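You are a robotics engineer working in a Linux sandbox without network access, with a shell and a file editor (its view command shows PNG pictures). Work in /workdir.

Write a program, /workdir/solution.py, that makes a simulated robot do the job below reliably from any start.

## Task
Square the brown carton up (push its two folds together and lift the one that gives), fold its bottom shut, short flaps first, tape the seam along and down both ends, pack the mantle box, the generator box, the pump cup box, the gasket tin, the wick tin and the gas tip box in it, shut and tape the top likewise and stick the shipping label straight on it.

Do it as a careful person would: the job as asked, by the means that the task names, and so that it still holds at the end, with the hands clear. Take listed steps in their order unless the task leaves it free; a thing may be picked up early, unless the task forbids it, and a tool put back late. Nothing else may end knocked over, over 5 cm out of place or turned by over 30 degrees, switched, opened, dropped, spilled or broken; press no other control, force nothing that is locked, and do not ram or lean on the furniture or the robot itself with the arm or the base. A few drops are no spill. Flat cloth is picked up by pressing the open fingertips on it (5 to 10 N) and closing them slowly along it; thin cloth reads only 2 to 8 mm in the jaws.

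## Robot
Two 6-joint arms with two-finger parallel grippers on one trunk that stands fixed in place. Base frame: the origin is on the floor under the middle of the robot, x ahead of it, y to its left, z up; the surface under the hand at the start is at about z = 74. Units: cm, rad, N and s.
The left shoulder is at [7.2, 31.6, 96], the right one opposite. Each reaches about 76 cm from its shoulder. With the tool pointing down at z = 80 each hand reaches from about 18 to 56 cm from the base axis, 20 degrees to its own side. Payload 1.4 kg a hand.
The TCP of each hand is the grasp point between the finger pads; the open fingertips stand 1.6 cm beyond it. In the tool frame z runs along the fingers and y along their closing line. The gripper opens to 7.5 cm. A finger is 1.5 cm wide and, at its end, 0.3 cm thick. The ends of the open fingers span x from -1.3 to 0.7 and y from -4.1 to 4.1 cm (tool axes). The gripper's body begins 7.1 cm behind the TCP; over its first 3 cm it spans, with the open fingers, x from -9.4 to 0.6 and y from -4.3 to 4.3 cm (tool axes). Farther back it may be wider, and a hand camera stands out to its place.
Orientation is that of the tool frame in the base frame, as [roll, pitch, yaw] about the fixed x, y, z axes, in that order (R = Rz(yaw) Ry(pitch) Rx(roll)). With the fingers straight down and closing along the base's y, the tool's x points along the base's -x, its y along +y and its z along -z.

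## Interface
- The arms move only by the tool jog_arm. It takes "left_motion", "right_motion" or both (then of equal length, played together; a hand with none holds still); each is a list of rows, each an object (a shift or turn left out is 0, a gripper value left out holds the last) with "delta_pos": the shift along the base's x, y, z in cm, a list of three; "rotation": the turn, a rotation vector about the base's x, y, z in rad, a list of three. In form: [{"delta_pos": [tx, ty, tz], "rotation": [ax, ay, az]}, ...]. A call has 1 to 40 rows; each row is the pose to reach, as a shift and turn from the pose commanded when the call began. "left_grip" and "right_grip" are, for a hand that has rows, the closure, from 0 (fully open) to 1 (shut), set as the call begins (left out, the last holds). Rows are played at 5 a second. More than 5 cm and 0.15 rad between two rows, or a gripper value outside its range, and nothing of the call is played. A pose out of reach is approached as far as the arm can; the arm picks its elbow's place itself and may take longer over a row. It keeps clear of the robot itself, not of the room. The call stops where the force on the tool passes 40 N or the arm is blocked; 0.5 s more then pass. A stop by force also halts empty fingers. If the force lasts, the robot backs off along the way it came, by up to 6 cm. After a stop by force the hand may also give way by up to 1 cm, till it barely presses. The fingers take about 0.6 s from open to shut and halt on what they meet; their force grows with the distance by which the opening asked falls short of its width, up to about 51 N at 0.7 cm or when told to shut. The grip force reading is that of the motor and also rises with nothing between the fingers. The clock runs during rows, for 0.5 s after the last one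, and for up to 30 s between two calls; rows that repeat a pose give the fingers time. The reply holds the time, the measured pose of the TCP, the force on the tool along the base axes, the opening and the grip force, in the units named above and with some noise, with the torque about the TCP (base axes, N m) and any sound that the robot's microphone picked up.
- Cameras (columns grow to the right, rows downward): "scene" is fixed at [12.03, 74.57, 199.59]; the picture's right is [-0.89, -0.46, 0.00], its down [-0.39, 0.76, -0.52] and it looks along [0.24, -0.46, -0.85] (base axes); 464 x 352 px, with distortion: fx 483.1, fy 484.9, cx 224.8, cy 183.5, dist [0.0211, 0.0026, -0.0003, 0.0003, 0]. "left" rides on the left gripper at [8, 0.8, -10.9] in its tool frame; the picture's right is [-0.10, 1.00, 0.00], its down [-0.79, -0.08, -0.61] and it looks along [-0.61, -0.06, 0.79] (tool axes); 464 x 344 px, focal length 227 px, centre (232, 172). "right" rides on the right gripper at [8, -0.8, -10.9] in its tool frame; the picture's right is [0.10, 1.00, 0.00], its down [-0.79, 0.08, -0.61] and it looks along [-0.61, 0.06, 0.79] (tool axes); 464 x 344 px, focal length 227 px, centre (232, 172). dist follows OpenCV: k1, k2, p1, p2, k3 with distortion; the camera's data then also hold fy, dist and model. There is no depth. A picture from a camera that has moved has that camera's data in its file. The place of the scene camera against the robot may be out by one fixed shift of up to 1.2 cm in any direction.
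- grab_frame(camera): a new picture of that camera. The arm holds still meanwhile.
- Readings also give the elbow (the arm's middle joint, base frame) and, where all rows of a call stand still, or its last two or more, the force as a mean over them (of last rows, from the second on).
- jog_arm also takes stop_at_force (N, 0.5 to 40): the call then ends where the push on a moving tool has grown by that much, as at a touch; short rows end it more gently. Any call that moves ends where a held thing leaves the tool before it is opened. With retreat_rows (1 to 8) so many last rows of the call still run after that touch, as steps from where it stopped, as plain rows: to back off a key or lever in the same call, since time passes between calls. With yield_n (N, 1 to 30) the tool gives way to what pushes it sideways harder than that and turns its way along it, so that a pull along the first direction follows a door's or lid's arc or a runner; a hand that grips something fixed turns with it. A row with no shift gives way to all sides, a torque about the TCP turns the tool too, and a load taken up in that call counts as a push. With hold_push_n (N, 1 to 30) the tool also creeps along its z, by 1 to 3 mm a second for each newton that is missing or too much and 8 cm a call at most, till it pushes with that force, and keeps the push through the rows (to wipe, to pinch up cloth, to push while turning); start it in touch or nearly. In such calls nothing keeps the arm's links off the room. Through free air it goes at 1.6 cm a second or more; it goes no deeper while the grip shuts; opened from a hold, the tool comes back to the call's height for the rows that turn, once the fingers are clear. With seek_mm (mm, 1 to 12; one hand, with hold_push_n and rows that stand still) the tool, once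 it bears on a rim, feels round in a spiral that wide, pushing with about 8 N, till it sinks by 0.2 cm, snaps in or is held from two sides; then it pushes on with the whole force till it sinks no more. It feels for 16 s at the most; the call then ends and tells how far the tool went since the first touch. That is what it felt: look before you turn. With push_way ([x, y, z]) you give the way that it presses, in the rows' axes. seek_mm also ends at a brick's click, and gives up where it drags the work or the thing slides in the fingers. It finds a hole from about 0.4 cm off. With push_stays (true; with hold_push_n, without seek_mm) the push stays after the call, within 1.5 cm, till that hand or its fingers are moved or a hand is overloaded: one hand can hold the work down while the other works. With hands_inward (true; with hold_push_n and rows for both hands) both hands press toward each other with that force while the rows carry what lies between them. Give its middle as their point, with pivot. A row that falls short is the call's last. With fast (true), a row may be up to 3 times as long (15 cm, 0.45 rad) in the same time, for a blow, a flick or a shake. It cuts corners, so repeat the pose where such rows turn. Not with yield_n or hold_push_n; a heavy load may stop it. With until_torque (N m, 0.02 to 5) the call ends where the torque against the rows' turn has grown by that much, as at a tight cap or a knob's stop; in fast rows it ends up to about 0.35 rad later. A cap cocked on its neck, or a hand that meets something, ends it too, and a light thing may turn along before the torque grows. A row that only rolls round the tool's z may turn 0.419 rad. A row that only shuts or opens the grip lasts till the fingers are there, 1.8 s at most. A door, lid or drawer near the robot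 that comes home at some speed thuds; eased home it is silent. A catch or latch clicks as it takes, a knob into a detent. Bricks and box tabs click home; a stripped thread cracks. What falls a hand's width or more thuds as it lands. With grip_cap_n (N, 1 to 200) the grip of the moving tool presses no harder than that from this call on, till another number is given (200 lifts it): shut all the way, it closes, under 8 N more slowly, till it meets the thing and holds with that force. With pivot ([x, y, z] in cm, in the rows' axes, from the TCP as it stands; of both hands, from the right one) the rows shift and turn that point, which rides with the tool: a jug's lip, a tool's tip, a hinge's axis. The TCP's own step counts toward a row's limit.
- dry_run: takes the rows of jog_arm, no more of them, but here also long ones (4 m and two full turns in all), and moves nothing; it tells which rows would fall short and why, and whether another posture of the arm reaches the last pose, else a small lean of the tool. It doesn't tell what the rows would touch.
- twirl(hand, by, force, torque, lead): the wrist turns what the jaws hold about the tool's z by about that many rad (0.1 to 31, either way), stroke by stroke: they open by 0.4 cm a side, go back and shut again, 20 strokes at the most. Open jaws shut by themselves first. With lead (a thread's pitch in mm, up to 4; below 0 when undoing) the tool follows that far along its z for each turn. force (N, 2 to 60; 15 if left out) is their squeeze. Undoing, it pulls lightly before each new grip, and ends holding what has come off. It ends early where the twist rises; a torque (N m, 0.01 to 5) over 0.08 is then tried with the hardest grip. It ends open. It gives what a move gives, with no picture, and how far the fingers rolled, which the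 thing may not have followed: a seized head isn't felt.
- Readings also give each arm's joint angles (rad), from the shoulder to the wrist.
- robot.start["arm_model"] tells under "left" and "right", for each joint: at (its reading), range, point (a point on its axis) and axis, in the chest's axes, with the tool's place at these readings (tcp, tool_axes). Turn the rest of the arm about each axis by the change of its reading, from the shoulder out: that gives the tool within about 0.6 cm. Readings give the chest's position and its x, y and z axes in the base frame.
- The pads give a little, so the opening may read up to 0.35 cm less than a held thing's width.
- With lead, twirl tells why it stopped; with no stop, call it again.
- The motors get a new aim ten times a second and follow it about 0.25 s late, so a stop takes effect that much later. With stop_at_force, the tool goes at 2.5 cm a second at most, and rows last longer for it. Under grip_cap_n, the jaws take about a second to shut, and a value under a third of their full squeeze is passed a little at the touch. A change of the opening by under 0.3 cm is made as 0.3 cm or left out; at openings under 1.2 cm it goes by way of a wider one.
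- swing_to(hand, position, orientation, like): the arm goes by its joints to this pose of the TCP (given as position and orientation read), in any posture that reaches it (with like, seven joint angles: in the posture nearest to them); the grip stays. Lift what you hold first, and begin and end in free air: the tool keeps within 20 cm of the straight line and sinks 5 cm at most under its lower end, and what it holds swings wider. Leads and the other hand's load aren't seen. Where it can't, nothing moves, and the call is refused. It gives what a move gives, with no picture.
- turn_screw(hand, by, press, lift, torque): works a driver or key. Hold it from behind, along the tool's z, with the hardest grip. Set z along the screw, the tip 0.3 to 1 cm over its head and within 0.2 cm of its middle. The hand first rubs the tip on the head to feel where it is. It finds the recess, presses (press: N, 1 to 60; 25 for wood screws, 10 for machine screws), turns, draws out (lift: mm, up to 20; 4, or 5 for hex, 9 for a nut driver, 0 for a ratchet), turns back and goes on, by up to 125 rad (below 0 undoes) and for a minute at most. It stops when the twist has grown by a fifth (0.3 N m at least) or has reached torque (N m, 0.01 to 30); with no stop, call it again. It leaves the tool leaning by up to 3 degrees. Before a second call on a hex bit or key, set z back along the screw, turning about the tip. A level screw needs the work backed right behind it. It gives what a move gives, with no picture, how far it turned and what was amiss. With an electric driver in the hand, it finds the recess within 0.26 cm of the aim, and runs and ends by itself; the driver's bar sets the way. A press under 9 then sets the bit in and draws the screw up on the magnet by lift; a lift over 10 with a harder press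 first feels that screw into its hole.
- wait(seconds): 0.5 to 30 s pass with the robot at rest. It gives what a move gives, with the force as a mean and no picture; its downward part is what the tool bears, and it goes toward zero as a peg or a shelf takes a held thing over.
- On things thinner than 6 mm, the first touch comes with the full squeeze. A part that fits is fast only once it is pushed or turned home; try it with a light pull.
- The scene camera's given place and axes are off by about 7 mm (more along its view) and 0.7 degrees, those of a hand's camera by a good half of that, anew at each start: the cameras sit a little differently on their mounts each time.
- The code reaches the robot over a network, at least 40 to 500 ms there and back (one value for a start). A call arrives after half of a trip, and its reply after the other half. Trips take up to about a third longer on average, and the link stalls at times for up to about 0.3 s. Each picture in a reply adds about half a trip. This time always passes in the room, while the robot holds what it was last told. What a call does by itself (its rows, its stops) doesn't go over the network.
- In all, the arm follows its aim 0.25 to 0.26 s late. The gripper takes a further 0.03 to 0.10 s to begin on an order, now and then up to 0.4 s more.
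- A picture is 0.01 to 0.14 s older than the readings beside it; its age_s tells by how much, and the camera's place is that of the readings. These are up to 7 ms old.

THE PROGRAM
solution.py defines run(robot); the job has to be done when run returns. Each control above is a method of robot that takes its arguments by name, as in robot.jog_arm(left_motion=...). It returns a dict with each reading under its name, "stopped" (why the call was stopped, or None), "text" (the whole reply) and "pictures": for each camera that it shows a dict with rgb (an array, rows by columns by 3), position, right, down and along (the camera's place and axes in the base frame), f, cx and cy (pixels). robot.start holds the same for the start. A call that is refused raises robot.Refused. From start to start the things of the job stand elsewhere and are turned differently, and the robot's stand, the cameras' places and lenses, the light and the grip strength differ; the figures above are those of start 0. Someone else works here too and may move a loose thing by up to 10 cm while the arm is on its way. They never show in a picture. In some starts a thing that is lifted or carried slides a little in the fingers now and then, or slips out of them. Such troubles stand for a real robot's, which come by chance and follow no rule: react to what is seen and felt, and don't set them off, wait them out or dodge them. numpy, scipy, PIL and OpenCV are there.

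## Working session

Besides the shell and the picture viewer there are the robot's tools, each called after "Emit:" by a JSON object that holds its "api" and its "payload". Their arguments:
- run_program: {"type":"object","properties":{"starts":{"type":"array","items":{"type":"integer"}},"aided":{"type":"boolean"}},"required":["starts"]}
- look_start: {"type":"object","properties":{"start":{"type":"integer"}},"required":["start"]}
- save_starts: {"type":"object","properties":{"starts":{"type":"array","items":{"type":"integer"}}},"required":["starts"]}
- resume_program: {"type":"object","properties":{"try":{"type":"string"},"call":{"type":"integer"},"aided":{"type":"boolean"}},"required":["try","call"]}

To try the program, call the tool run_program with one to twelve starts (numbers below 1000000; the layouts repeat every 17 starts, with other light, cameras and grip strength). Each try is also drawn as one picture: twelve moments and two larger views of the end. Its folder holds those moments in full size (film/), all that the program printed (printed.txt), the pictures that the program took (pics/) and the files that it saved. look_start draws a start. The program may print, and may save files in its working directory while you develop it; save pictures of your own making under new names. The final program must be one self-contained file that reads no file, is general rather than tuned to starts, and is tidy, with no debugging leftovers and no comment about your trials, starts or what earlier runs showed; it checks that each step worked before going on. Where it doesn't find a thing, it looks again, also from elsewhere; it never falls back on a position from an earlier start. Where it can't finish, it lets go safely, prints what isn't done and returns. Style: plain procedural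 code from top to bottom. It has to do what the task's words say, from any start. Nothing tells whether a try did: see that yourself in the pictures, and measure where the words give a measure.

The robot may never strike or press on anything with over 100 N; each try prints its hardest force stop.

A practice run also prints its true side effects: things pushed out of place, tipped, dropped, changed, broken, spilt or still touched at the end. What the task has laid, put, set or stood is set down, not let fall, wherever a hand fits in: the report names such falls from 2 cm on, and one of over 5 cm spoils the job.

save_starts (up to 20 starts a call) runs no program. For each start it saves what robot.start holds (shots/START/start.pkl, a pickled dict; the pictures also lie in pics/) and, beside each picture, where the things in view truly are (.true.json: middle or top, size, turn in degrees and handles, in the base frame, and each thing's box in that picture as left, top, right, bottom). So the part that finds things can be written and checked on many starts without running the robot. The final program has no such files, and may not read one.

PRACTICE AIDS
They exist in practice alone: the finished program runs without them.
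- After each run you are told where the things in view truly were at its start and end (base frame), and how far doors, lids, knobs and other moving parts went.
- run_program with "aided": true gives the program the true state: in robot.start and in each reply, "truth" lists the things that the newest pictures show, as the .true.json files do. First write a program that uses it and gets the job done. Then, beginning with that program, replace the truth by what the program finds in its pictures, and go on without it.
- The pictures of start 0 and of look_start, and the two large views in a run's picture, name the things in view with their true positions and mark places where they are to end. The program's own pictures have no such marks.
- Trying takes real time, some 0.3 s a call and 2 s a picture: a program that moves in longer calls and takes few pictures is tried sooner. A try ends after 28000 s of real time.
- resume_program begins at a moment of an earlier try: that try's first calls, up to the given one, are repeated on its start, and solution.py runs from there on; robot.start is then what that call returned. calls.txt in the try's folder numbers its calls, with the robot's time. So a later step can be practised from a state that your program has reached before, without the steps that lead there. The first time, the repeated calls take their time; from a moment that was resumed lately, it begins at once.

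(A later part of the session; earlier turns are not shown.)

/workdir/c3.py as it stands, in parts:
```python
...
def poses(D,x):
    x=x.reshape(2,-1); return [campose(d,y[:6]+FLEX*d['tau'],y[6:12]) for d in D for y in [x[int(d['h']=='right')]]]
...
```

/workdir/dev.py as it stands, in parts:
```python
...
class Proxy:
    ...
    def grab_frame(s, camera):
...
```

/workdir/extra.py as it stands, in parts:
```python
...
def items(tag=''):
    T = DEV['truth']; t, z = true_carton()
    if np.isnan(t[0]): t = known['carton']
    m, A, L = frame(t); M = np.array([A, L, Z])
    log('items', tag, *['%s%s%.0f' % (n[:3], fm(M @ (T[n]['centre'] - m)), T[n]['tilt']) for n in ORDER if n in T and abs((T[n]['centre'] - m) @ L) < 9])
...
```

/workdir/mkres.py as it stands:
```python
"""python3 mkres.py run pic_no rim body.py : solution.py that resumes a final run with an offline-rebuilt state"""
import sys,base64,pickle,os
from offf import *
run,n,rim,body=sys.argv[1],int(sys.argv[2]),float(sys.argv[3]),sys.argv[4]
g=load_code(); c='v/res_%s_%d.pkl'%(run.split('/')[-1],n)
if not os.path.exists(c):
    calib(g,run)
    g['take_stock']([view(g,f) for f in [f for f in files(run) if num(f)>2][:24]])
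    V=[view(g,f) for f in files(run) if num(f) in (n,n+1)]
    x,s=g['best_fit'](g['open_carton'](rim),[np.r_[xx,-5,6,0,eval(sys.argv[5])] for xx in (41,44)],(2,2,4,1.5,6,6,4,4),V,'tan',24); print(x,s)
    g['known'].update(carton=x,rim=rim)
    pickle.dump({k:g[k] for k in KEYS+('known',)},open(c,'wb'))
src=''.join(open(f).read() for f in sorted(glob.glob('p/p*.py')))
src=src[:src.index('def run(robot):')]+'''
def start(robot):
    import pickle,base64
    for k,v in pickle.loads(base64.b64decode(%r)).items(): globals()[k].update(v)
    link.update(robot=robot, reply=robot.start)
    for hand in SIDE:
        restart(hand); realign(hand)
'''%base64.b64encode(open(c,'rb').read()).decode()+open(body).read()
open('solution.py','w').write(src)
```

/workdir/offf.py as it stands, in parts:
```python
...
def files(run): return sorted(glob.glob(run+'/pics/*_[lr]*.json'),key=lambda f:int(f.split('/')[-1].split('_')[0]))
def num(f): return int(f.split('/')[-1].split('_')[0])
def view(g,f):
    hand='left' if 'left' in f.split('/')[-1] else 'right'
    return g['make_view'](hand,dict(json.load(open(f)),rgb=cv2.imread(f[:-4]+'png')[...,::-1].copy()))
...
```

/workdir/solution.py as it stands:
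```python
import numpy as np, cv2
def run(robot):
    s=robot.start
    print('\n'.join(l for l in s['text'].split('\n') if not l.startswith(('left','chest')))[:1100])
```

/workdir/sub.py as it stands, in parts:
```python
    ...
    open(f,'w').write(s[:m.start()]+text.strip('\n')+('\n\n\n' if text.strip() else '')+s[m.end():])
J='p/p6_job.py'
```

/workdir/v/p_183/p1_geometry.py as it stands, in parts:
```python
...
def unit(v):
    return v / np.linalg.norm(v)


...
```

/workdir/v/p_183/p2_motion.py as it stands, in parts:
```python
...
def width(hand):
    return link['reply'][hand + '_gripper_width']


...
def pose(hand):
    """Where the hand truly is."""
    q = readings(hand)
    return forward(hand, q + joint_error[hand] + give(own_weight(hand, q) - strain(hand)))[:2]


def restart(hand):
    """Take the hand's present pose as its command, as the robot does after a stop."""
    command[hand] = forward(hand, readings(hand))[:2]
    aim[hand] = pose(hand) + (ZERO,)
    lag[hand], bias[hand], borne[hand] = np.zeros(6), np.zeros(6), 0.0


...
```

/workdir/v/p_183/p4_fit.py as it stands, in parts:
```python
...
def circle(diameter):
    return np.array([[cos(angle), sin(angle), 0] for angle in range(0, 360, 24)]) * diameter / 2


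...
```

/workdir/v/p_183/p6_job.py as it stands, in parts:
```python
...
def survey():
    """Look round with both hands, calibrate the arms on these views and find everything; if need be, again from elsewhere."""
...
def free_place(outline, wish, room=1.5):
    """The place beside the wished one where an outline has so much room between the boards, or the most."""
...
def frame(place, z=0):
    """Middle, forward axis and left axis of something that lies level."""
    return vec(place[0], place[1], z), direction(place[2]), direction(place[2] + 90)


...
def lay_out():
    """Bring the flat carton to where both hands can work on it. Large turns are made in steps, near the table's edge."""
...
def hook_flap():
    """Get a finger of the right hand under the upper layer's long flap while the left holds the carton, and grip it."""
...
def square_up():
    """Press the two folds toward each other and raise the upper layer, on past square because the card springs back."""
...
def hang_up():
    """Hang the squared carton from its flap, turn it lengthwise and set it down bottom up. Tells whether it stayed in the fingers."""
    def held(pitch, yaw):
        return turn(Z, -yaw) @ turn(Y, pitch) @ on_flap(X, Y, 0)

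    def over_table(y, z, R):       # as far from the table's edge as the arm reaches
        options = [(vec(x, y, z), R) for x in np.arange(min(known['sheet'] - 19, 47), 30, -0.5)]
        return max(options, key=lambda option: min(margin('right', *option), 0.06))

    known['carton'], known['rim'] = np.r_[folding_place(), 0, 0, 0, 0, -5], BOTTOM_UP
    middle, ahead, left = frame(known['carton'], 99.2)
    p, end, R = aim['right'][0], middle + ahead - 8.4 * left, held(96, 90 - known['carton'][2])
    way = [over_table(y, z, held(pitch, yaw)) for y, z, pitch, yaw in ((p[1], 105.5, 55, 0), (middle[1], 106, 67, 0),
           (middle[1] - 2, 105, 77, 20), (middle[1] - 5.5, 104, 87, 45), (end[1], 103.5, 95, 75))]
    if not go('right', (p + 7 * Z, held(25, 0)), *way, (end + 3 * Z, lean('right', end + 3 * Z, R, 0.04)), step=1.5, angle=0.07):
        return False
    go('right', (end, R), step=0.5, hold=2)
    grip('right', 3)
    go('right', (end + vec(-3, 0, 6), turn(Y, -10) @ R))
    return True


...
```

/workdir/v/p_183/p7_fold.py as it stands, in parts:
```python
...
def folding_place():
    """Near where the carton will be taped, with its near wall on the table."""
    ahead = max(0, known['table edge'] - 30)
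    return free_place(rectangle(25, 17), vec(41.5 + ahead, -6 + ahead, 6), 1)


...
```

Emit:
{"api": "resume_program", "payload": {"try": "183_start503", "call": 63, "aided": true}}

```text
start 503: the program ran to its end; ended at 137 s after 0 calls; force stops 0; side effects: none; picture: runs/185_start503/film.png
truly, at the start (base frame, cm): brown carton middle [45.4, -5.9, 74.2], turned -86.0 degrees; mantle box middle [56.6, 14.4, 76.7], turned -172.0 degrees; brown carton inside top [40.9, -6.2, 81.8], turned -86.0 degrees; generator box middle [52.2, 35.5, 76.4], turned -171.0 degrees; pump cup box middle [46.3, 12.5, 76.6], turned -167.0 degrees; gasket tin middle [55.2, 24.8, 76.4], turned -172.0 degrees; wick tin middle [44.4, 22.8, 76.8], turned -167.0 degrees; gas tip box middle [41.4, 33.5, 76.5], turned -167.0 degrees; brown carton front bottom flap middle [36.5, -6.5, 74.2], turned to 0.0 degrees (shut 90.0, open 0.0); brown carton left bottom flap middle [36.7, -3.0, 74.8], turned to 0.0 degrees (shut 90.0, open 0.0); brown carton back bottom flap middle [37.5, -21.5, 75.1], turned to 0.0 degrees (shut 90.0, open 0.0); brown carton left wall middle [45.2, -2.4, 74.8], turned to 2.0 degrees (shut 90.0, open 0.0); copper reserve cap middle [42.5, 56.2, 76.1], turned -90.0 degrees; brown carton back wall middle [46.4, -20.9, 75.1], turned to 178.0 degrees (shut 90.0, open 0.0); winged air valve middle [42.5, 63.3, 76.2], turned -90.0 degrees; brown carton left top flap middle [53.6, -1.9, 74.8], turned to 0.0 degrees (shut 90.0, open 0.0)
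truly, at the end (base frame, cm): brown carton middle [32.6, 2.7, 74.8], turned -95.0 degrees; mantle box middle [53.9, 15.8, 76.7], turned -169.0 degrees; generator box middle [52.2, 35.5, 76.4], turned -171.0 degrees; pump cup box middle [46.0, 14.3, 76.6], turned 173.0 degrees; gasket tin middle [55.2, 24.8, 76.4], turned -172.0 degrees; wick tin middle [44.4, 22.8, 76.8], turned -167.0 degrees; gas tip box middle [41.4, 33.5, 76.5], turned -167.0 degrees; shipping label middle [52.7, -56.0, 82.7], turned -89.0 degrees; brown carton back top flap middle [37.3, -1.4, 91.4], turned to -0.3 degrees (shut 90.0, open 0.0); brown carton back wall middle [28.7, -0.6, 89.3], turned to 103.0 degrees (shut 90.0, open 0.0); brown carton left top flap middle [39.7, 11.5, 84.4], turned to -0.7 degrees (shut 90.0, open 0.0); order board middle [49.7, 24.3, 74.6], turned -170.0 degrees; brown carton left wall middle [31.5, 12.2, 82.3], turned to 77.0 degrees (shut 90.0, open 0.0); brown carton back bottom flap middle [20.1, 0.2, 87.1], turned to 1.2 degrees (shut 90.0, open 0.0); brown carton front top flap middle [41.1, 2.0, 77.0], turned to 1.1 degrees (shut 90.0, open 0.0); brown carton left bottom flap middle [23.3, 13.0, 80.3], turned to -0.7 degrees (shut 90.0, open 0.0)
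truly, parts that move: brown carton front bottom flap turns from 90 (shut) to 0 (open) degrees: 0 at the start, 0 to 1.7 on the way, 1.3 at the end; brown carton left bottom flap turns from 90 (shut) to 0 (open) degrees: 0 at the start, -0.7 to 0 on the way, -0.7 at the end; brown carton back bottom flap turns from 90 (shut) to 0 (open) degrees: 0 at the start, -5.1 to 7.9 on the way, 1.2 at the end; brown carton left wall turns from 90 (shut) to 0 (open) degrees: 2 at the start, 2 to 135 on the way, 77 at the end; brown carton back wall turns from 90 (shut) to 0 (open) degrees: 178 at the start, 45 to 178 on the way, 103 at the end; brown carton left top flap turns from 90 (shut) to 0 (open) degrees: 0 at the start, -1.2 to 0 on the way, -0.7 at the end; brown carton back top flap turns from 90 (shut) to 0 (open) degrees: 0 at the start, -0.4 to 0 on the way, -0.3 at the end; brown carton front top flap turns from 90 (shut) to 0 (open) degrees: 0 at the start, 0 to 1.1 on the way, 1.1 at the end
clock: 137.2
right_position: [37.18, -5.67, 104.52]
right_orientation: [-2.899, 0.126, -1.848]
right_contact_force: [-0.1, 0.7, 0.9]
right_wrist_torque: [0.0, 0.02, -0.02]
right_gripper_width: 0.0
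right_gripper_force: 44.0
right_joint angles: [0.78, 0.475, 0.0, 0.979, 1.461, 1.721, -0.515]
right_elbow: [16.0, -20.09, 119.49]
right joints allow a turn about the tool's z of: [2.618, -1.571]
stopped in row 23 (right hand): the held thing left the tool; the commanded pose is now the measured one
```

View /tmp/s.png

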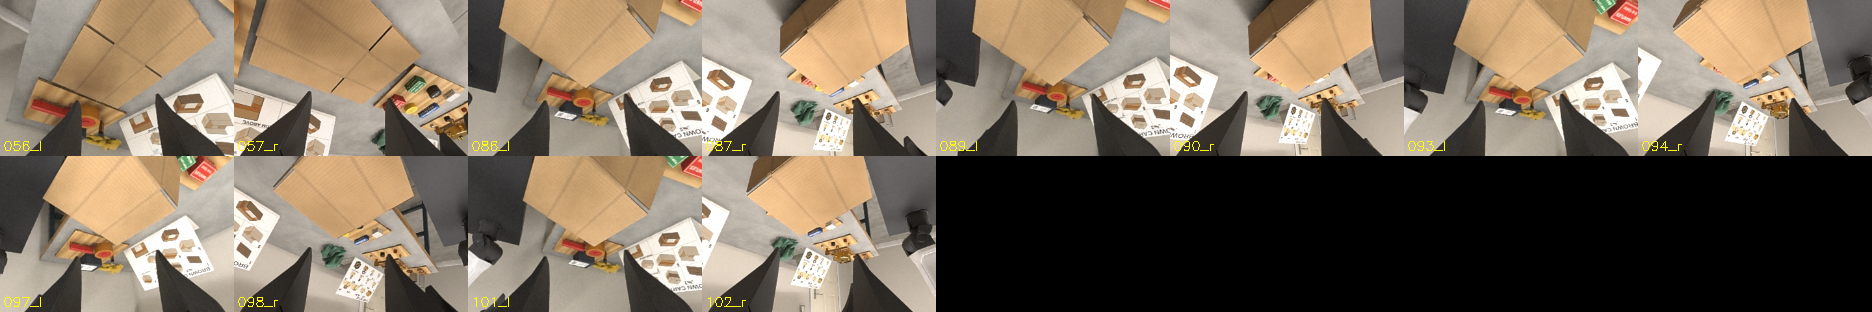

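```bash
cd /workdir && python3 - <<'E'
s=open('mkres.py').read()
s=s.replace("""    V=[view(g,f) for f in files(run) if num(f) in (n,n+1)]
    x,s=g['best_fit'](g['open_carton'](rim),[np.r_[xx,-5,6,0,eval(sys.argv[5])] for xx in (41,44)],(2,2,4,1.5,6,6,4,4),V,'tan',24); print(x,s)
    g['known'].update(carton=x,rim=rim)
""","""    if n:
        V=[view(g,f) for f in files(run) if num(f) in (n,n+1)]
        x,s=g['best_fit'](g['open_carton'](rim),[np.r_[xx,-5,6,0,eval(sys.argv[5])] for xx in (41,44)],(2,2,4,1.5,6,6,4,4),V,'tan',24); print(x,s)
        g['known'].update(carton=x,rim=rim)
""")
open('mkres.py','w').write(s)
E
cat > b3.py <<'E'

def tell(tag):
    new={}
    for c in ('scene',):
        for t in link['robot'].grab_frame(camera=c)['truth']: new[t['name']]=t
    s=' '.join('%s%s'%(k.replace('brown carton','')[:9],[v for kk,v in t.items() if kk in('centre','middle','tilt')]) for k,t in sorted(new.items()) if k in ('mantle box','pump cup box','brown carton','brown carton back wall','brown carton front top flap'))
    print(tag,pose('right')[0].round(1),'w%.2f'%width('right'),s)

def run(robot):
    start(robot)
    print({k:np.round(known[k],1).tolist() for k in ('sheet','table edge','order board','tool board')},folding_place())
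    tell('0')
    global play
    plain=play
    def play(poses,jaws,options):
        for k in range(0,len(poses),4):
            r=plain(poses[k:k+4],jaws,options); tell(k+4)
            if not r: return False
        return True
    print(hang_up())
E
python3 mkres.py runs/183_start503 0 0 b3.py
```

```text
(no output)
```

Emit:
{"api": "resume_program", "payload": {"try": "183_start503", "call": 62, "aided": true}}

```text
start 503: the program ran to its end; ended at 142 s after 13 calls; force stops 0; side effects: or carton left bottom is still touched; or carton back bottom is still touched; or carton right bottom is still touched; picture: runs/186_start503/film.png
truly, at the start (base frame, cm): brown carton middle [45.4, -5.9, 74.2], turned -86.0 degrees; mantle box middle [56.6, 14.4, 76.7], turned -172.0 degrees; brown carton inside top [40.9, -6.2, 81.8], turned -86.0 degrees; generator box middle [52.2, 35.5, 76.4], turned -171.0 degrees; pump cup box middle [46.3, 12.5, 76.6], turned -167.0 degrees; gasket tin middle [55.2, 24.8, 76.4], turned -172.0 degrees; wick tin middle [44.4, 22.8, 76.8], turned -167.0 degrees; gas tip box middle [41.4, 33.5, 76.5], turned -167.0 degrees; brown carton front bottom flap middle [36.5, -6.5, 74.2], turned to 0.0 degrees (shut 90.0, open 0.0); brown carton left bottom flap middle [36.7, -3.0, 74.8], turned to 0.0 degrees (shut 90.0, open 0.0); brown carton back bottom flap middle [37.5, -21.5, 75.1], turned to 0.0 degrees (shut 90.0, open 0.0); brown carton left wall middle [45.2, -2.4, 74.8], turned to 2.0 degrees (shut 90.0, open 0.0); copper reserve cap middle [42.5, 56.2, 76.1], turned -90.0 degrees; brown carton back wall middle [46.4, -20.9, 75.1], turned to 178.0 degrees (shut 90.0, open 0.0); winged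 air valve middle [42.5, 63.3, 76.2], turned -90.0 degrees; brown carton left top flap middle [53.6, -1.9, 74.8], turned to 0.0 degrees (shut 90.0, open 0.0)
truly, at the end (base frame, cm): brown carton middle [31.8, 3.1, 74.7], turned -90.0 degrees; mantle box middle [53.9, 15.8, 76.7], turned -169.0 degrees; generator box middle [52.2, 35.5, 76.4], turned -171.0 degrees; pump cup box middle [45.8, 13.6, 76.6], turned -176.0 degrees; gasket tin middle [55.2, 24.8, 76.4], turned -172.0 degrees; wick tin middle [44.4, 22.8, 76.8], turned -167.0 degrees; gas tip box middle [41.4, 33.5, 76.5], turned -167.0 degrees; shipping label middle [52.7, -56.0, 82.7], turned -89.0 degrees; brown carton back top flap middle [36.2, -0.2, 91.6], turned to -0.3 degrees (shut 90.0, open 0.0); brown carton left top flap middle [37.9, 12.7, 84.4], turned to -0.8 degrees (shut 90.0, open 0.0); order board middle [49.7, 24.3, 74.6], turned -170.0 degrees; brown carton back wall middle [27.6, -0.2, 89.1], turned to 102.5 degrees (shut 90.0, open 0.0); brown carton left wall middle [29.7, 12.6, 82.0], turned to 77.5 degrees (shut 90.0, open 0.0); brown carton front top flap middle [40.3, 3.1, 77.3], turned to 1.1 degrees (shut 90.0, open 0.0); brown carton back bottom flap middle [19.1, -0.2, 86.7], turned to -1.3 degrees (shut 90.0, open 0.0); brown carton left bottom flap middle [21.6, 12.7, 79.6], turned to -0.7 degrees (shut 90.0, open 0.0)
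truly, parts that move: brown carton front bottom flap turns from 90 (shut) to 0 (open) degrees: 0 at the start, 0 to 1.7 on the way, 1.3 at the end; brown carton left bottom flap turns from 90 (shut) to 0 (open) degrees: 0 at the start, -0.7 to 0 on the way, -0.7 at the end; brown carton back bottom flap turns from 90 (shut) to 0 (open) degrees: 0 at the start, -5.1 to 7.9 on the way, -1.3 at the end; brown carton left wall turns from 90 (shut) to 0 (open) degrees: 2 at the start, 2 to 135 on the way, 77.5 at the end; brown carton back wall turns from 90 (shut) to 0 (open) degrees: 178 at the start, 45 to 178 on the way, 102.5 at the end; brown carton left top flap turns from 90 (shut) to 0 (open) degrees: 0 at the start, -1.2 to 0 on the way, -0.8 at the end; brown carton back top flap turns from 90 (shut) to 0 (open) degrees: 0 at the start, -0.4 to 0 on the way, -0.3 at the end; brown carton front top flap turns from 90 (shut) to 0 (open) degrees: 0 at the start, 0 to 1.1 on the way, 1.1 at the end
{'sheet': 74.0, 'table edge': 33.2, 'order board': [49.4, 24.2, 10.0], 'tool board': [52.7, -47.5, 1.9]} [44.72702427 -2.77297573  6.        ]
0 [40.8 -5.4 90.8] w0.22 [[54.3, -6.1, 74.5], 2]  back wal[[54.9, -4.9, 89.8]] mantle bo[[53.9, 15.8, 76.7], 0] pump cup [[46.3, 12.5, 76.6], 0]
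4 [40.7 -5.5 96.1] w0.22 [[50.3, -4.4, 77.4], 14]  back wal[[54.1, -4.8, 92.3]] mantle bo[[53.9, 15.8, 76.7], 0] pump cup [[46.3, 12.5, 76.6], 0]
8 [ 43.1  -5.6 100.5] w0.22 [[48.4, -3.8, 80.1], 27]  back wal[[55.3, -4.9, 93.8]] mantle bo[[53.9, 15.8, 76.7], 0] pump cup [[46.3, 12.5, 76.6], 0]
12 [ 46.2  -5.4 104.2] w0.19 [[45.6, -3.5, 83.2], 42]  back wal[[56.0, -4.7, 94.4]] mantle bo[[53.9, 15.8, 76.7], 0] pump cup [[46.3, 12.5, 76.6], 0]
16 [ 45.3  -3.  105.4] w0.22 [[39.2, -1.0, 85.9], 59]  back wal[[52.3, -2.3, 93.8]] mantle bo[[53.9, 15.8, 76.7], 0] pump cup [[45.8, 13.4, 76.6], 0]
20 [ 40.   -4.1 105.3] w0.00 [[31.8, 3.1, 74.7], 16]  back wal[[27.6, -0.2, 89.1]]  front to[[40.3, 3.1, 77.3]] mantle bo[[53.9, 15.8, 76.7], 0] pump cup [[45.8, 13.6, 76.6], 0]
False
```

```bash
cd /workdir && python3 - <<'E'
s=open('p/p6_job.py').read()
s=s.replace("""    way = [over_table(y, z, held(pitch, yaw)) for y, z, pitch, yaw in ((p[1], 105.5, 55, 0), (middle[1], 106, 67, 0),
           (middle[1] - 2, 105, 77, 20), (middle[1] - 5.5, 104, 87, 45), (end[1], 103.5, 95, 75))]
""","""    clear = free_place(circle(30), vec(42, middle[1], 0), 2)[1]          # its low edge would catch on a board
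    way = [over_table(y, z, held(pitch, yaw)) for y, z, pitch, yaw in ((min(p[1], clear), 106, 55, 0), (clear - 1, 106.5, 67, 0),
           (clear - 2.5, 105.5, 77, 20), (clear - 5.5, 104.5, 87, 45), (end[1], 103.5, 95, 75))]
    print(clear,[w[0].round(1) for w in way])
""")
open('p/p6_job.py','w').write(s)
E
python3 mkres.py runs/183_start503 0 0 b3.py
```

```text
(no output)
```

Emit:
{"api": "resume_program", "payload": {"try": "183_start503", "call": 62, "aided": true}}

```text
start 503: the program ran to its end; ended at 155 s after 33 calls; force stops 0; side effects: none; picture: runs/187_start503/film.png
truly, at the start (base frame, cm): brown carton middle [45.4, -5.9, 74.2], turned -86.0 degrees; mantle box middle [56.6, 14.4, 76.7], turned -172.0 degrees; brown carton inside top [40.9, -6.2, 81.8], turned -86.0 degrees; generator box middle [52.2, 35.5, 76.4], turned -171.0 degrees; pump cup box middle [46.3, 12.5, 76.6], turned -167.0 degrees; gasket tin middle [55.2, 24.8, 76.4], turned -172.0 degrees; wick tin middle [44.4, 22.8, 76.8], turned -167.0 degrees; gas tip box middle [41.4, 33.5, 76.5], turned -167.0 degrees; brown carton front bottom flap middle [36.5, -6.5, 74.2], turned to 0.0 degrees (shut 90.0, open 0.0); brown carton left bottom flap middle [36.7, -3.0, 74.8], turned to 0.0 degrees (shut 90.0, open 0.0); brown carton back bottom flap middle [37.5, -21.5, 75.1], turned to 0.0 degrees (shut 90.0, open 0.0); brown carton left wall middle [45.2, -2.4, 74.8], turned to 2.0 degrees (shut 90.0, open 0.0); copper reserve cap middle [42.5, 56.2, 76.1], turned -90.0 degrees; brown carton back wall middle [46.4, -20.9, 75.1], turned to 178.0 degrees (shut 90.0, open 0.0); winged air valve middle [42.5, 63.3, 76.2], turned -90.0 degrees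; brown carton left top flap middle [53.6, -1.9, 74.8], turned to 0.0 degrees (shut 90.0, open 0.0)
truly, at the end (base frame, cm): brown carton middle [47.8, 4.8, 86.6], turned -175.0 degrees; mantle box middle [53.9, 15.8, 76.7], turned -169.0 degrees; brown carton inside top [48.5, -2.8, 91.1], turned -175.0 degrees; generator box middle [52.2, 35.5, 76.4], turned -171.0 degrees; pump cup box middle [46.3, 12.5, 76.6], turned -167.0 degrees; gasket tin middle [55.2, 24.8, 76.4], turned -172.0 degrees; wick tin middle [44.4, 22.8, 76.8], turned -167.0 degrees; gas tip box middle [41.4, 33.5, 76.5], turned -167.0 degrees; shipping label middle [52.7, -56.0, 82.7], turned -89.0 degrees; brown carton back bottom flap middle [45.9, -10.5, 95.5], turned to -1.5 degrees (shut 90.0, open 0.0); brown carton right bottom flap middle [35.7, -3.8, 95.1], turned to -0.1 degrees (shut 90.0, open 0.0); brown carton back wall middle [45.9, -10.4, 86.6], turned to 102.7 degrees (shut 90.0, open 0.0); brown carton front bottom flap middle [47.8, 4.7, 95.5], turned to 1.3 degrees (shut 90.0, open 0.0); order board middle [49.7, 24.3, 74.6], turned -170.0 degrees; brown carton right wall middle [35.7, -3.8, 86.6], turned to 77.3 degrees (shut 90.0, open 0.0); brown carton left bottom flap middle [58.0, -1.9, 95.1], turned to -0.7 degrees (shut 90.0, open 0.0)
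truly, parts that move: brown carton front bottom flap turns from 90 (shut) to 0 (open) degrees: 0 at the start, 0 to 1.3 on the way, 1.3 at the end; brown carton left bottom flap turns from 90 (shut) to 0 (open) degrees: 0 at the start, -0.7 to 0 on the way, -0.7 at the end; brown carton back bottom flap turns from 90 (shut) to 0 (open) degrees: 0 at the start, -2.3 to 0 on the way, -1.5 at the end; brown carton left wall turns from 90 (shut) to 0 (open) degrees: 2 at the start, 2 to 94.6 on the way, 78.5 at the end; brown carton back wall turns from 90 (shut) to 0 (open) degrees: 178 at the start, 85.4 to 178 on the way, 102.7 at the end; brown carton left top flap turns from 90 (shut) to 0 (open) degrees: 0 at the start, 0 to 0 on the way, 0 at the end; brown carton right wall turns from 90 (shut) to 0 (open) degrees: 94.6 at the start, 77.3 to 94.6 on the way, 77.3 at the end; brown carton back top flap turns from 90 (shut) to 0 (open) degrees: -0.3 at the start, -0.3 to -0.3 on the way, -0.3 at the end
, -5.0, 89.8]] mantle bo[[53.9, 15.8, 76.7], 0] pump cup [[46.3, 12.5, 76.6], 0]
-10.022975726760116 [array([ 47., -10., 106.]), array([ 47. , -11. , 106.5]), array([ 42. , -12.5, 105.5]), array([ 36. , -15.5, 104.5]), array([ 37.5, -11. , 103.5])]
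4 [40.8 -5.5 96.2] w0.22 [[50.3, -4.4, 77.4], 15]  back wal[[54.2, -4.8, 92.2]] mantle bo[[53.9, 15.8, 76.7], 0] pump cup [[46.3, 12.5, 76.6], 0]
8 [ 43.1  -7.2 100.7] w0.19 [[48.0, -4.7, 80.3], 28]  back wal[[55.2, -6.4, 93.8]] mantle bo[[53.9, 15.8, 76.7], 0] pump cup [[46.3, 12.5, 76.6], 0]
12 [ 45.9  -9.5 104.2] w0.22 [[44.8, -7.0, 83.4], 44]  back wal[[55.5, -8.8, 94.3]] mantle bo[[53.9, 15.8, 76.7], 0] pump cup [[46.3, 12.5, 76.6], 0]
16 [ 46.7 -11.  106. ] w0.22 [[39.3, -8.5, 86.3], 62]  back wal[[52.8, -10.4, 93.5]] mantle bo[[53.9, 15.8, 76.7], 0] pump cup [[46.3, 12.5, 76.6], 0]
20 [ 43.7 -12.1 105.4] w0.19 [[36.1, -6.8, 86.4], 66]  back wal[[48.9, -12.7, 92.4]] mantle bo[[53.9, 15.8, 76.7], 0] pump cup [[46.3, 12.5, 76.6], 0]
24 [ 40.4 -13.5 105.1] w0.19 [[32.7, -5.1, 86.9], 71]  back wal[[44.0, -14.4, 91.6]] mantle bo[[53.9, 15.8, 76.7], 0] pump cup [[46.3, 12.5, 76.6], 0]
28 [ 36.9 -15.2 104.4] w0.19 [[30.1, -4.0, 87.4], 77]  back wal[[39.0, -16.2, 90.4]] mantle bo[[53.9, 15.8, 76.7], 0] pump cup [[46.3, 12.5, 76.6], 0]
32 [ 36.5 -14.  103.7] w0.19 [[32.2, -0.6, 87.6], 81]  back wal[[37.7, -14.8, 89.6]] mantle bo[[53.9, 15.8, 76.7], 0] pump cup [[46.3, 12.5, 76.6], 0]
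36 [ 37.2 -11.8 103.2] w0.19 [[36.2, 3.2, 87.9], 85]  back wal[[37.8, -12.1, 89.0]] mantle bo[[53.9, 15.8, 76.7], 0] pump cup [[46.3, 12.5, 76.6], 0]
40 [ 41.1 -11.3 102.6] w0.22 [[42.1, 4.1, 87.7], 86]  back wal[[41.8, -11.2, 88.4]] mantle bo[[53.9, 15.8, 76.7], 0] pump cup [[46.3, 12.5, 76.6], 0]
44 [ 45.9 -11.3 101.9] w0.22 [[47.9, 4.6, 87.7], 89]  back wal[[46.3, -10.7, 87.7]] mantle bo[[53.9, 15.8, 76.7], 0] pump cup [[46.3, 12.5, 76.6], 0]
4 [ 46.8 -11.1 100.9] w0.22 [[47.8, 4.8, 86.6], 90]  back wal[[45.9, -10.4, 86.6]] mantle bo[[53.9, 15.8, 76.7], 0] pump cup [[46.3, 12.5, 76.6], 0]
8 [ 46.8 -10.9 101. ] w0.22 [[47.8, 4.8, 86.6], 90]  back wal[[45.9, -10.4, 86.6]] mantle bo[[53.9, 15.8, 76.7], 0] pump cup [[46.3, 12.5, 76.6], 0]
4 [ 46.9 -10.9  99.6] w3.01 [[47.8, 4.8, 86.6], 90]  back wal[[45.9, -10.4, 86.6]] mantle bo[[53.9, 15.8, 76.7], 0] pump cup [[46.3, 12.5, 76.6], 0]
4 [ 44.  -10.9 105. ] w3.01 [[47.8, 4.8, 86.6], 90]  back wal[[45.9, -10.4, 86.6]] mantle bo[[53.9, 15.8, 76.7], 0] pump cup [[46.3, 12.5, 76.6], 0]
True
```

```bash
cd /workdir && sed -i '/print(clear,/d' p/p6_job.py && cat > b4.py <<'E'

def tell(tag):
    new={}
    for c in ('scene','right'):
        for t in link['robot'].grab_frame(camera=c)['truth']: new[t['name']]=t
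    def mid(k):
        t=new.get(k); return None if t is None else np.array(t.get('centre',t.get('middle')))
    f,w=mid('brown carton back bottom flap'),mid('brown carton back wall')
    p,R=pose('right'); m=mid('mantle box')
    if f is None or w is None: print(tag,'?',None if w is None else round(np.linalg.norm(p-w),1),None if f is None else round(np.linalg.norm(p-f),1),end=' | '); return
    a=unit(f-w); print(tag,'over %.1f w%.2f'%((f+3.75*a-(p+R@TIP))@a,width('right')),'' if m is None else m[:2].tolist(),end=' | ')

def run(robot):
    global both
    link.update(robot=robot, reply=robot.start)
    for hand in SIDE: restart(hand)
    survey(); lay_out(); hook_flap(); tell('hook')
    plain=both
    def both(*a,**k):
        r=plain(*a,**k); tell('b'); return r
    square_up(); tell('square')
    g=grip
    def grip2(*a,**k):
        tell('down z%.1f'%pose('right')[0][2]); return g(*a,**k)
    globals()['grip']=grip2
    print(hang_up())
E
python3 - <<'E'
import glob
src=''.join(open(f).read() for f in sorted(glob.glob('p/p*.py')))
open('solution.py','w').write(src[:src.index('def run(robot):')]+open('b4.py').read())
E
```

```text
(no output)
```

Emit:
{"api": "run_program", "payload": {"starts": [503,129,504,512], "aided": true}}

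```text
start 503: the program ran to its end; ended at 147 s after 79 calls; force stops 0; side effects: none; picture: runs/188_start503/film.png
truly, at the start (base frame, cm): brown carton middle [45.4, -5.9, 74.2], turned -86.0 degrees; mantle box middle [56.6, 14.4, 76.7], turned -172.0 degrees; brown carton inside top [40.9, -6.2, 81.8], turned -86.0 degrees; generator box middle [52.2, 35.5, 76.4], turned -171.0 degrees; pump cup box middle [46.3, 12.5, 76.6], turned -167.0 degrees; gasket tin middle [55.2, 24.8, 76.4], turned -172.0 degrees; wick tin middle [44.4, 22.8, 76.8], turned -167.0 degrees; gas tip box middle [41.4, 33.5, 76.5], turned -167.0 degrees; brown carton front bottom flap middle [36.5, -6.5, 74.2], turned to 0.0 degrees (shut 90.0, open 0.0); brown carton left bottom flap middle [36.7, -3.0, 74.8], turned to 0.0 degrees (shut 90.0, open 0.0); brown carton back bottom flap middle [37.5, -21.5, 75.1], turned to 0.0 degrees (shut 90.0, open 0.0); brown carton left wall middle [45.2, -2.4, 74.8], turned to 2.0 degrees (shut 90.0, open 0.0); copper reserve cap middle [42.5, 56.2, 76.1], turned -90.0 degrees; brown carton back wall middle [46.4, -20.9, 75.1], turned to 178.0 degrees (shut 90.0, open 0.0); winged air valve middle [42.5, 63.3, 76.2], turned -90.0 degrees; brown carton left top flap middle [53.6, -1.9, 74.8], turned to 0.0 degrees (shut 90.0, open 0.0)
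truly, at the end (base frame, cm): brown carton middle [49.8, 5.3, 86.6], turned -179.0 degrees; mantle box middle [56.6, 14.4, 76.7], turned -172.0 degrees; brown carton inside top [49.9, -2.3, 91.1], turned -179.0 degrees; generator box middle [52.2, 35.5, 76.4], turned -171.0 degrees; pump cup box middle [46.3, 12.5, 76.6], turned -167.0 degrees; gasket tin middle [55.2, 24.8, 76.4], turned -172.0 degrees; wick tin middle [44.4, 22.8, 76.8], turned -167.0 degrees; gas tip box middle [41.4, 33.5, 76.5], turned -167.0 degrees; shipping label middle [52.7, -56.0, 82.7], turned -89.0 degrees; brown carton back bottom flap middle [48.0, -10.0, 95.5], turned to -1.3 degrees (shut 90.0, open 0.0); brown carton right bottom flap middle [37.7, -2.4, 95.1], turned to -0.1 degrees (shut 90.0, open 0.0); brown carton back wall middle [48.0, -9.9, 86.6], turned to 97.6 degrees (shut 90.0, open 0.0); brown carton front bottom flap middle [49.8, 5.3, 95.5], turned to 0.3 degrees (shut 90.0, open 0.0); order board middle [49.7, 24.3, 74.6], turned -170.0 degrees; brown carton right wall middle [37.8, -2.4, 86.6], turned to 82.4 degrees (shut 90.0, open 0.0); brown carton left bottom flap middle [60.1, -2.2, 95.1], turned to -0.0 degrees (shut 90.0, open 0.0)
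truly, parts that move: brown carton front bottom flap turns from 90 (shut) to 0 (open) degrees: 0 at the start, 0 to 0.3 on the way, 0.3 at the end; brown carton left bottom flap turns from 90 (shut) to 0 (open) degrees: 0 at the start, 0 to 0 on the way, -0 at the end; brown carton back bottom flap turns from 90 (shut) to 0 (open) degrees: 0 at the start, -6.4 to 3.3 on the way, -1.3 at the end; brown carton left wall turns from 90 (shut) to 0 (open) degrees: 2 at the start, 2 to 135 on the way, 82.5 at the end; brown carton back wall turns from 90 (shut) to 0 (open) degrees: 178 at the start, 45 to 178 on the way, 97.6 at the end; brown carton left top flap turns from 90 (shut) to 0 (open) degrees: 0 at the start, -1.4 to 0 on the way, -1.4 at the end; brown carton back top flap turns from 90 (shut) to 0 (open) degrees: 0 at the start, -0.9 to 0 on the way, -0.8 at the end; brown carton front top flap turns from 90 (shut) to 0 (open) degrees: 0 at the start, 0 to 0.8 on the way, 0.8 at the end
hook over 0.4 w0.25 [56.6, 14.4] | b over 0.4 w0.25 [56.6, 14.4] | b over 0.4 w0.34 [56.6, 14.4] | b over 0.1 w0.31 [56.6, 14.4] | square over 0.4 w0.22 [56.6, 14.4] | down z101.9 over 0.1 w0.22 [56.6, 14.4] | True

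start 129: the program ran to its end; ended at 170 s after 79 calls; force stops 0; side effects: none; picture: runs/188_start129/film.png
truly, at the start (base frame, cm): brown carton middle [45.4, -5.9, 74.2], turned -86.0 degrees; mantle box middle [56.6, 14.4, 76.7], turned -172.0 degrees; brown carton inside top [40.9, -6.2, 81.8], turned -86.0 degrees; generator box middle [52.3, 35.4, 76.4], turned -172.0 degrees; pump cup box middle [46.3, 12.5, 76.6], turned -168.0 degrees; gasket tin middle [55.2, 24.8, 76.4], turned -172.0 degrees; wick tin middle [44.4, 22.8, 76.8], turned -168.0 degrees; gas tip box middle [41.4, 33.5, 76.5], turned -167.0 degrees; shipping label middle [52.6, -56.0, 82.7], turned -89.0 degrees; brown carton left bottom flap middle [36.7, -3.0, 74.8], turned to 0.0 degrees (shut 90.0, open 0.0); brown carton front bottom flap middle [36.5, -6.5, 74.2], turned to 0.0 degrees (shut 90.0, open 0.0); brown carton back bottom flap middle [37.5, -21.5, 75.1], turned to 0.0 degrees (shut 90.0, open 0.0); brown carton left wall middle [45.2, -2.4, 74.8], turned to 2.0 degrees (shut 90.0, open 0.0); brown carton back wall middle [46.4, -20.9, 75.1], turned to 178.0 degrees (shut 90.0, open 0.0); copper reserve cap middle [42.5, 56.2, 76.1], turned -90.0 degrees; brown carton left top flap middle [53.6, -1.9, 74.8], turned to 0.0 degrees (shut 90.0, open 0.0)
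truly, at the end (base frame, cm): brown carton middle [49.3, 5.4, 86.6], turned -179.0 degrees; mantle box middle [56.6, 14.4, 76.7], turned -172.0 degrees; brown carton inside top [49.4, -2.3, 91.1], turned -179.0 degrees; generator box middle [52.3, 35.4, 76.4], turned -172.0 degrees; pump cup box middle [46.3, 12.5, 76.6], turned -168.0 degrees; gasket tin middle [55.2, 24.8, 76.4], turned -172.0 degrees; wick tin middle [44.4, 22.8, 76.8], turned -168.0 degrees; gas tip box middle [41.4, 33.5, 76.5], turned -167.0 degrees; shipping label middle [52.6, -56.0, 82.7], turned -89.0 degrees; brown carton back bottom flap middle [47.9, -10.0, 95.5], turned to -1.4 degrees (shut 90.0, open 0.0); brown carton right bottom flap middle [37.4, -2.4, 95.1], turned to -0.1 degrees (shut 90.0, open 0.0); brown carton back wall middle [47.9, -9.9, 86.6], turned to 96.4 degrees (shut 90.0, open 0.0); brown carton front bottom flap middle [49.3, 5.3, 95.5], turned to 0.5 degrees (shut 90.0, open 0.0); order board middle [49.7, 24.3, 74.6], turned -170.0 degrees; brown carton right wall middle [37.4, -2.5, 86.6], turned to 83.6 degrees (shut 90.0, open 0.0); brown carton left bottom flap middle [59.8, -2.1, 95.1], turned to -0.0 degrees (shut 90.0, open 0.0)
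truly, parts that move: brown carton left bottom flap turns from 90 (shut) to 0 (open) degrees: 0 at the start, 0 to 0 on the way, -0 at the end; brown carton front bottom flap turns from 90 (shut) to 0 (open) degrees: 0 at the start, 0 to 0.5 on the way, 0.5 at the end; brown carton back bottom flap turns from 90 (shut) to 0 (open) degrees: 0 at the start, -6 to 1.4 on the way, -1.4 at the end; brown carton left wall turns from 90 (shut) to 0 (open) degrees: 2 at the start, 2 to 135 on the way, 84.2 at the end; brown carton back wall turns from 90 (shut) to 0 (open) degrees: 178 at the start, 45 to 178 on the way, 96.4 at the end; brown carton left top flap turns from 90 (shut) to 0 (open) degrees: 0 at the start, -1.3 to 0 on the way, -1.3 at the end; brown carton back top flap turns from 90 (shut) to 0 (open) degrees: 0 at the start, 0 to 0 on the way, 0 at the end; brown carton front top flap turns from 90 (shut) to 0 (open) degrees: 0 at the start, 0 to 0.7 on the way, 0.7 at the end
hook ? None 4.8 | b over 0.6 w0.25 [56.6, 14.4] | b over 0.3 w0.31 [56.6, 14.4] | b over 0.2 w0.31 [56.6, 14.4] | square over 0.5 w0.25 [56.6, 14.4] | down z102.4 over 0.1 w0.22 [56.6, 14.4] | True

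start 504: the program ran to its end; ended at 147 s after 78 calls; force stops 0; side effects: none; picture: runs/188_start504/film.png
truly, at the start (base frame, cm): brown carton middle [39.3, 12.0, 74.2], turned -90.0 degrees; mantle box middle [55.1, 34.8, 76.7], turned -161.0 degrees; brown carton inside top [34.9, 12.0, 81.8], turned -90.0 degrees; generator box middle [46.9, 54.6, 76.4], turned -161.0 degrees; pump cup box middle [45.3, 31.0, 76.6], turned -157.0 degrees; gasket tin middle [51.8, 44.7, 76.4], turned -161.0 degrees; wick tin middle [41.5, 40.8, 76.8], turned -157.0 degrees; gas tip box middle [36.6, 50.7, 76.5], turned -156.0 degrees; shipping label middle [47.4, -41.4, 82.7], turned -89.0 degrees; brown carton back bottom flap middle [30.3, -3.0, 75.1], turned to 0.0 degrees (shut 90.0, open 0.0); brown carton front bottom flap middle [30.4, 12.0, 74.2], turned to 0.0 degrees (shut 90.0, open 0.0); brown carton left bottom flap middle [30.9, 15.5, 74.8], turned to 0.0 degrees (shut 90.0, open 0.0); brown carton back wall middle [39.2, -3.0, 75.1], turned to 178.0 degrees (shut 90.0, open 0.0); brown carton left wall middle [39.4, 15.5, 74.8], turned to 2.0 degrees (shut 90.0, open 0.0); brown carton back top flap middle [48.1, -3.1, 75.1], turned to 0.0 degrees (shut 90.0, open 0.0); brown carton front top flap middle [48.2, 11.9, 74.2], turned to 0.0 degrees (shut 90.0, open 0.0)
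truly, at the end (base frame, cm): brown carton middle [43.5, 1.5, 86.6], turned -174.0 degrees; mantle box middle [55.1, 34.8, 76.7], turned -161.0 degrees; brown carton inside top [44.3, -6.2, 91.1], turned -174.0 degrees; generator box middle [46.9, 54.6, 76.4], turned -161.0 degrees; pump cup box middle [45.3, 31.0, 76.6], turned -157.0 degrees; gasket tin middle [51.8, 44.7, 76.4], turned -161.0 degrees; wick tin middle [41.5, 40.8, 76.8], turned -157.0 degrees; gas tip box middle [36.6, 50.7, 76.5], turned -156.0 degrees; shipping label middle [47.4, -41.4, 82.7], turned -89.0 degrees; brown carton back bottom flap middle [44.0, -14.3, 95.5], turned to -5.8 degrees (shut 90.0, open 0.0); brown carton right bottom flap middle [32.5, -7.3, 95.1], turned to -1.1 degrees (shut 90.0, open 0.0); brown carton front bottom flap middle [43.5, 1.5, 95.5], turned to 0.1 degrees (shut 90.0, open 0.0); brown carton back wall middle [43.9, -13.9, 86.6], turned to 94.3 degrees (shut 90.0, open 0.0); brown carton left bottom flap middle [54.9, -5.1, 95.1], turned to -0.0 degrees (shut 90.0, open 0.0); order board middle [46.5, 43.2, 74.6], turned -159.0 degrees; brown carton left wall middle [54.9, -5.1, 86.6], turned to 85.7 degrees (shut 90.0, open 0.0)
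truly, parts that move: brown carton back bottom flap turns from 90 (shut) to 0 (open) degrees: 0 at the start, -11.8 to 0 on the way, -5.8 at the end; brown carton front bottom flap turns from 90 (shut) to 0 (open) degrees: 0 at the start, 0 to 0.1 on the way, 0.1 at the end; brown carton left bottom flap turns from 90 (shut) to 0 (open) degrees: 0 at the start, 0 to 0 on the way, -0 at the end; brown carton back wall turns from 90 (shut) to 0 (open) degrees: 178 at the start, 45 to 178 on the way, 94.3 at the end; brown carton left wall turns from 90 (shut) to 0 (open) degrees: 2 at the start, 2 to 135 on the way, 85.7 at the end; brown carton back top flap turns from 90 (shut) to 0 (open) degrees: 0 at the start, -1.2 to 0 on the way, -1.2 at the end; brown carton front top flap turns from 90 (shut) to 0 (open) degrees: 0 at the start, 0 to 2.1 on the way, 1.3 at the end; brown carton left top flap turns from 90 (shut) to 0 (open) degrees: 0 at the start, -1.6 to 0 on the way, -1.2 at the end
hook over 1.6 w0.26 [55.1, 34.8] | b over 1.6 w0.26 [55.1, 34.8] | b over 1.7 w0.27 [55.1, 34.8] | b over 1.7 w0.27 [55.1, 34.8] | square over 1.9 w0.26 [55.1, 34.8] | down z100.1 over 1.7 w0.26 [55.1, 34.8] | True

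start 512: the program ran to its end; ended at 189 s after 79 calls; force stops 0; side effects: none; picture: runs/188_start512/film.png
truly, at the start (base frame, cm): brown carton middle [47.0, -0.2, 74.2], turned -90.0 degrees; mantle box middle [56.9, 23.1, 76.7], turned 167.0 degrees; brown carton inside top [42.5, -0.2, 81.8], turned -90.0 degrees; generator box middle [60.3, 44.3, 76.4], turned 168.0 degrees; pump cup box middle [46.6, 25.0, 76.6], turned 172.0 degrees; gasket tin middle [59.3, 33.3, 76.4], turned 167.0 degrees; wick tin middle [48.5, 35.3, 76.8], turned 172.0 degrees; gas tip box middle [49.5, 46.3, 76.5], turned 172.0 degrees; shipping label middle [51.0, -51.5, 82.7], turned -90.0 degrees; brown carton front bottom flap middle [38.1, -0.2, 74.2], turned to 0.0 degrees (shut 90.0, open 0.0); brown carton left bottom flap middle [38.5, 3.3, 74.8], turned to 0.0 degrees (shut 90.0, open 0.0); brown carton back bottom flap middle [38.1, -15.2, 75.1], turned to 0.0 degrees (shut 90.0, open 0.0); brown carton left wall middle [47.0, 3.3, 74.8], turned to 2.0 degrees (shut 90.0, open 0.0); brown carton back wall middle [47.0, -15.2, 75.1], turned to 178.0 degrees (shut 90.0, open 0.0); copper reserve cap middle [42.5, 61.2, 76.1], turned -90.0 degrees; brown carton left top flap middle [55.5, 3.3, 74.8], turned to 0.0 degrees (shut 90.0, open 0.0)
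truly, at the end (base frame, cm): brown carton middle [46.2, 3.4, 86.6], turned -176.0 degrees; mantle box middle [56.9, 23.1, 76.7], turned 167.0 degrees; brown carton inside top [46.7, -4.3, 91.1], turned -176.0 degrees; generator box middle [60.3, 44.3, 76.4], turned 168.0 degrees; pump cup box middle [46.6, 25.0, 76.6], turned 172.0 degrees; gasket tin middle [59.3, 33.3, 76.4], turned 167.0 degrees; wick tin middle [48.5, 35.3, 76.8], turned 172.0 degrees; gas tip box middle [49.5, 46.3, 76.5], turned 172.0 degrees; shipping label middle [51.0, -51.5, 82.7], turned -90.0 degrees; brown carton back bottom flap middle [46.6, -12.1, 95.5], turned to -1.2 degrees (shut 90.0, open 0.0); brown carton right bottom flap middle [35.2, -5.0, 95.1], turned to -0.3 degrees (shut 90.0, open 0.0); brown carton back wall middle [46.6, -12.0, 86.6], turned to 92.4 degrees (shut 90.0, open 0.0); brown carton front bottom flap middle [46.2, 3.4, 95.5], turned to 0.1 degrees (shut 90.0, open 0.0); brown carton left bottom flap middle [57.6, -3.6, 95.1], turned to -0.0 degrees (shut 90.0, open 0.0); order board middle [54.0, 34.8, 74.6], turned 169.0 degrees; brown carton left wall middle [57.6, -3.6, 86.6], turned to 87.6 degrees (shut 90.0, open 0.0)
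truly, parts that move: brown carton front bottom flap turns from 90 (shut) to 0 (open) degrees: 0 at the start, 0 to 0.1 on the way, 0.1 at the end; brown carton left bottom flap turns from 90 (shut) to 0 (open) degrees: 0 at the start, 0 to 0 on the way, -0 at the end; brown carton back bottom flap turns from 90 (shut) to 0 (open) degrees: 0 at the start, -8 to 0 on the way, -1.2 at the end; brown carton left wall turns from 90 (shut) to 0 (open) degrees: 2 at the start, 2 to 135 on the way, 87.6 at the end; brown carton back wall turns from 90 (shut) to 0 (open) degrees: 178 at the start, 45 to 178 on the way, 92.4 at the end; brown carton left top flap turns from 90 (shut) to 0 (open) degrees: 0 at the start, -1.3 to 0 on the way, -1.3 at the end; brown carton back top flap turns from 90 (shut) to 0 (open) degrees: 0 at the start, -1.2 to 0 on the way, -1.2 at the end; brown carton front top flap turns from 90 (shut) to 0 (open) degrees: 0 at the start, 0 to 1.3 on the way, 1.3 at the end
hook over 1.0 w0.26 [56.9, 23.1] | b over 1.0 w0.26 [56.9, 23.1] | b over 1.0 w0.30 [56.9, 23.1] | b over 0.9 w0.30 [56.9, 23.1] | square over 1.1 w0.26 [56.9, 23.1] | down z101.2 over 0.6 w0.26 [56.9, 23.1] | True
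```

```bash
cd /workdir && cat > b4.py <<'E'

def tell(tag):
    new={}
    for c in ('scene','right'):
        for t in link['robot'].grab_frame(camera=c)['truth']: new[t['name']]=t
    def mid(k):
        t=new.get(k); return None if t is None else np.array(t.get('centre',t.get('middle')))
    f=mid('brown carton back bottom flap'); p,R=pose('right'); q,S,_=aim['right']
    m,a,l=frame(known['flat carton'],TABLE)
    lo=p+R@TIP-(width('right')/2+0.3)*R[:,1]*np.sign(R[2,1])-m
    print(tag,'tip %.1f %.1f lag %.1f %.1f'%(lo@a,lo[2],(q-p)@a,(q-p)[2]),'flap',None if f is None else '%.1f %.1f'%((f-m)@a,(f-m)[2]),end=' | ')

def run(robot):
    global go
    link.update(robot=robot, reply=robot.start)
    for hand in SIDE: restart(hand)
    survey(); lay_out(); print(known['flat carton'].round(1))
    plain=go
    def go(*a,**k):
        r=plain(*a,**k); tell(a[0][0]); return r
    hook_flap(); print()
E
cat > mkb.py <<'E'
import glob,sys
src=''.join(open(f).read() for f in sorted(glob.glob('p/p*.py')))
open('solution.py','w').write(src[:src.index('def run(robot):')]+open(sys.argv[1]).read())
E
python3 mkb.py b4.py
```

```text
(no output)
```

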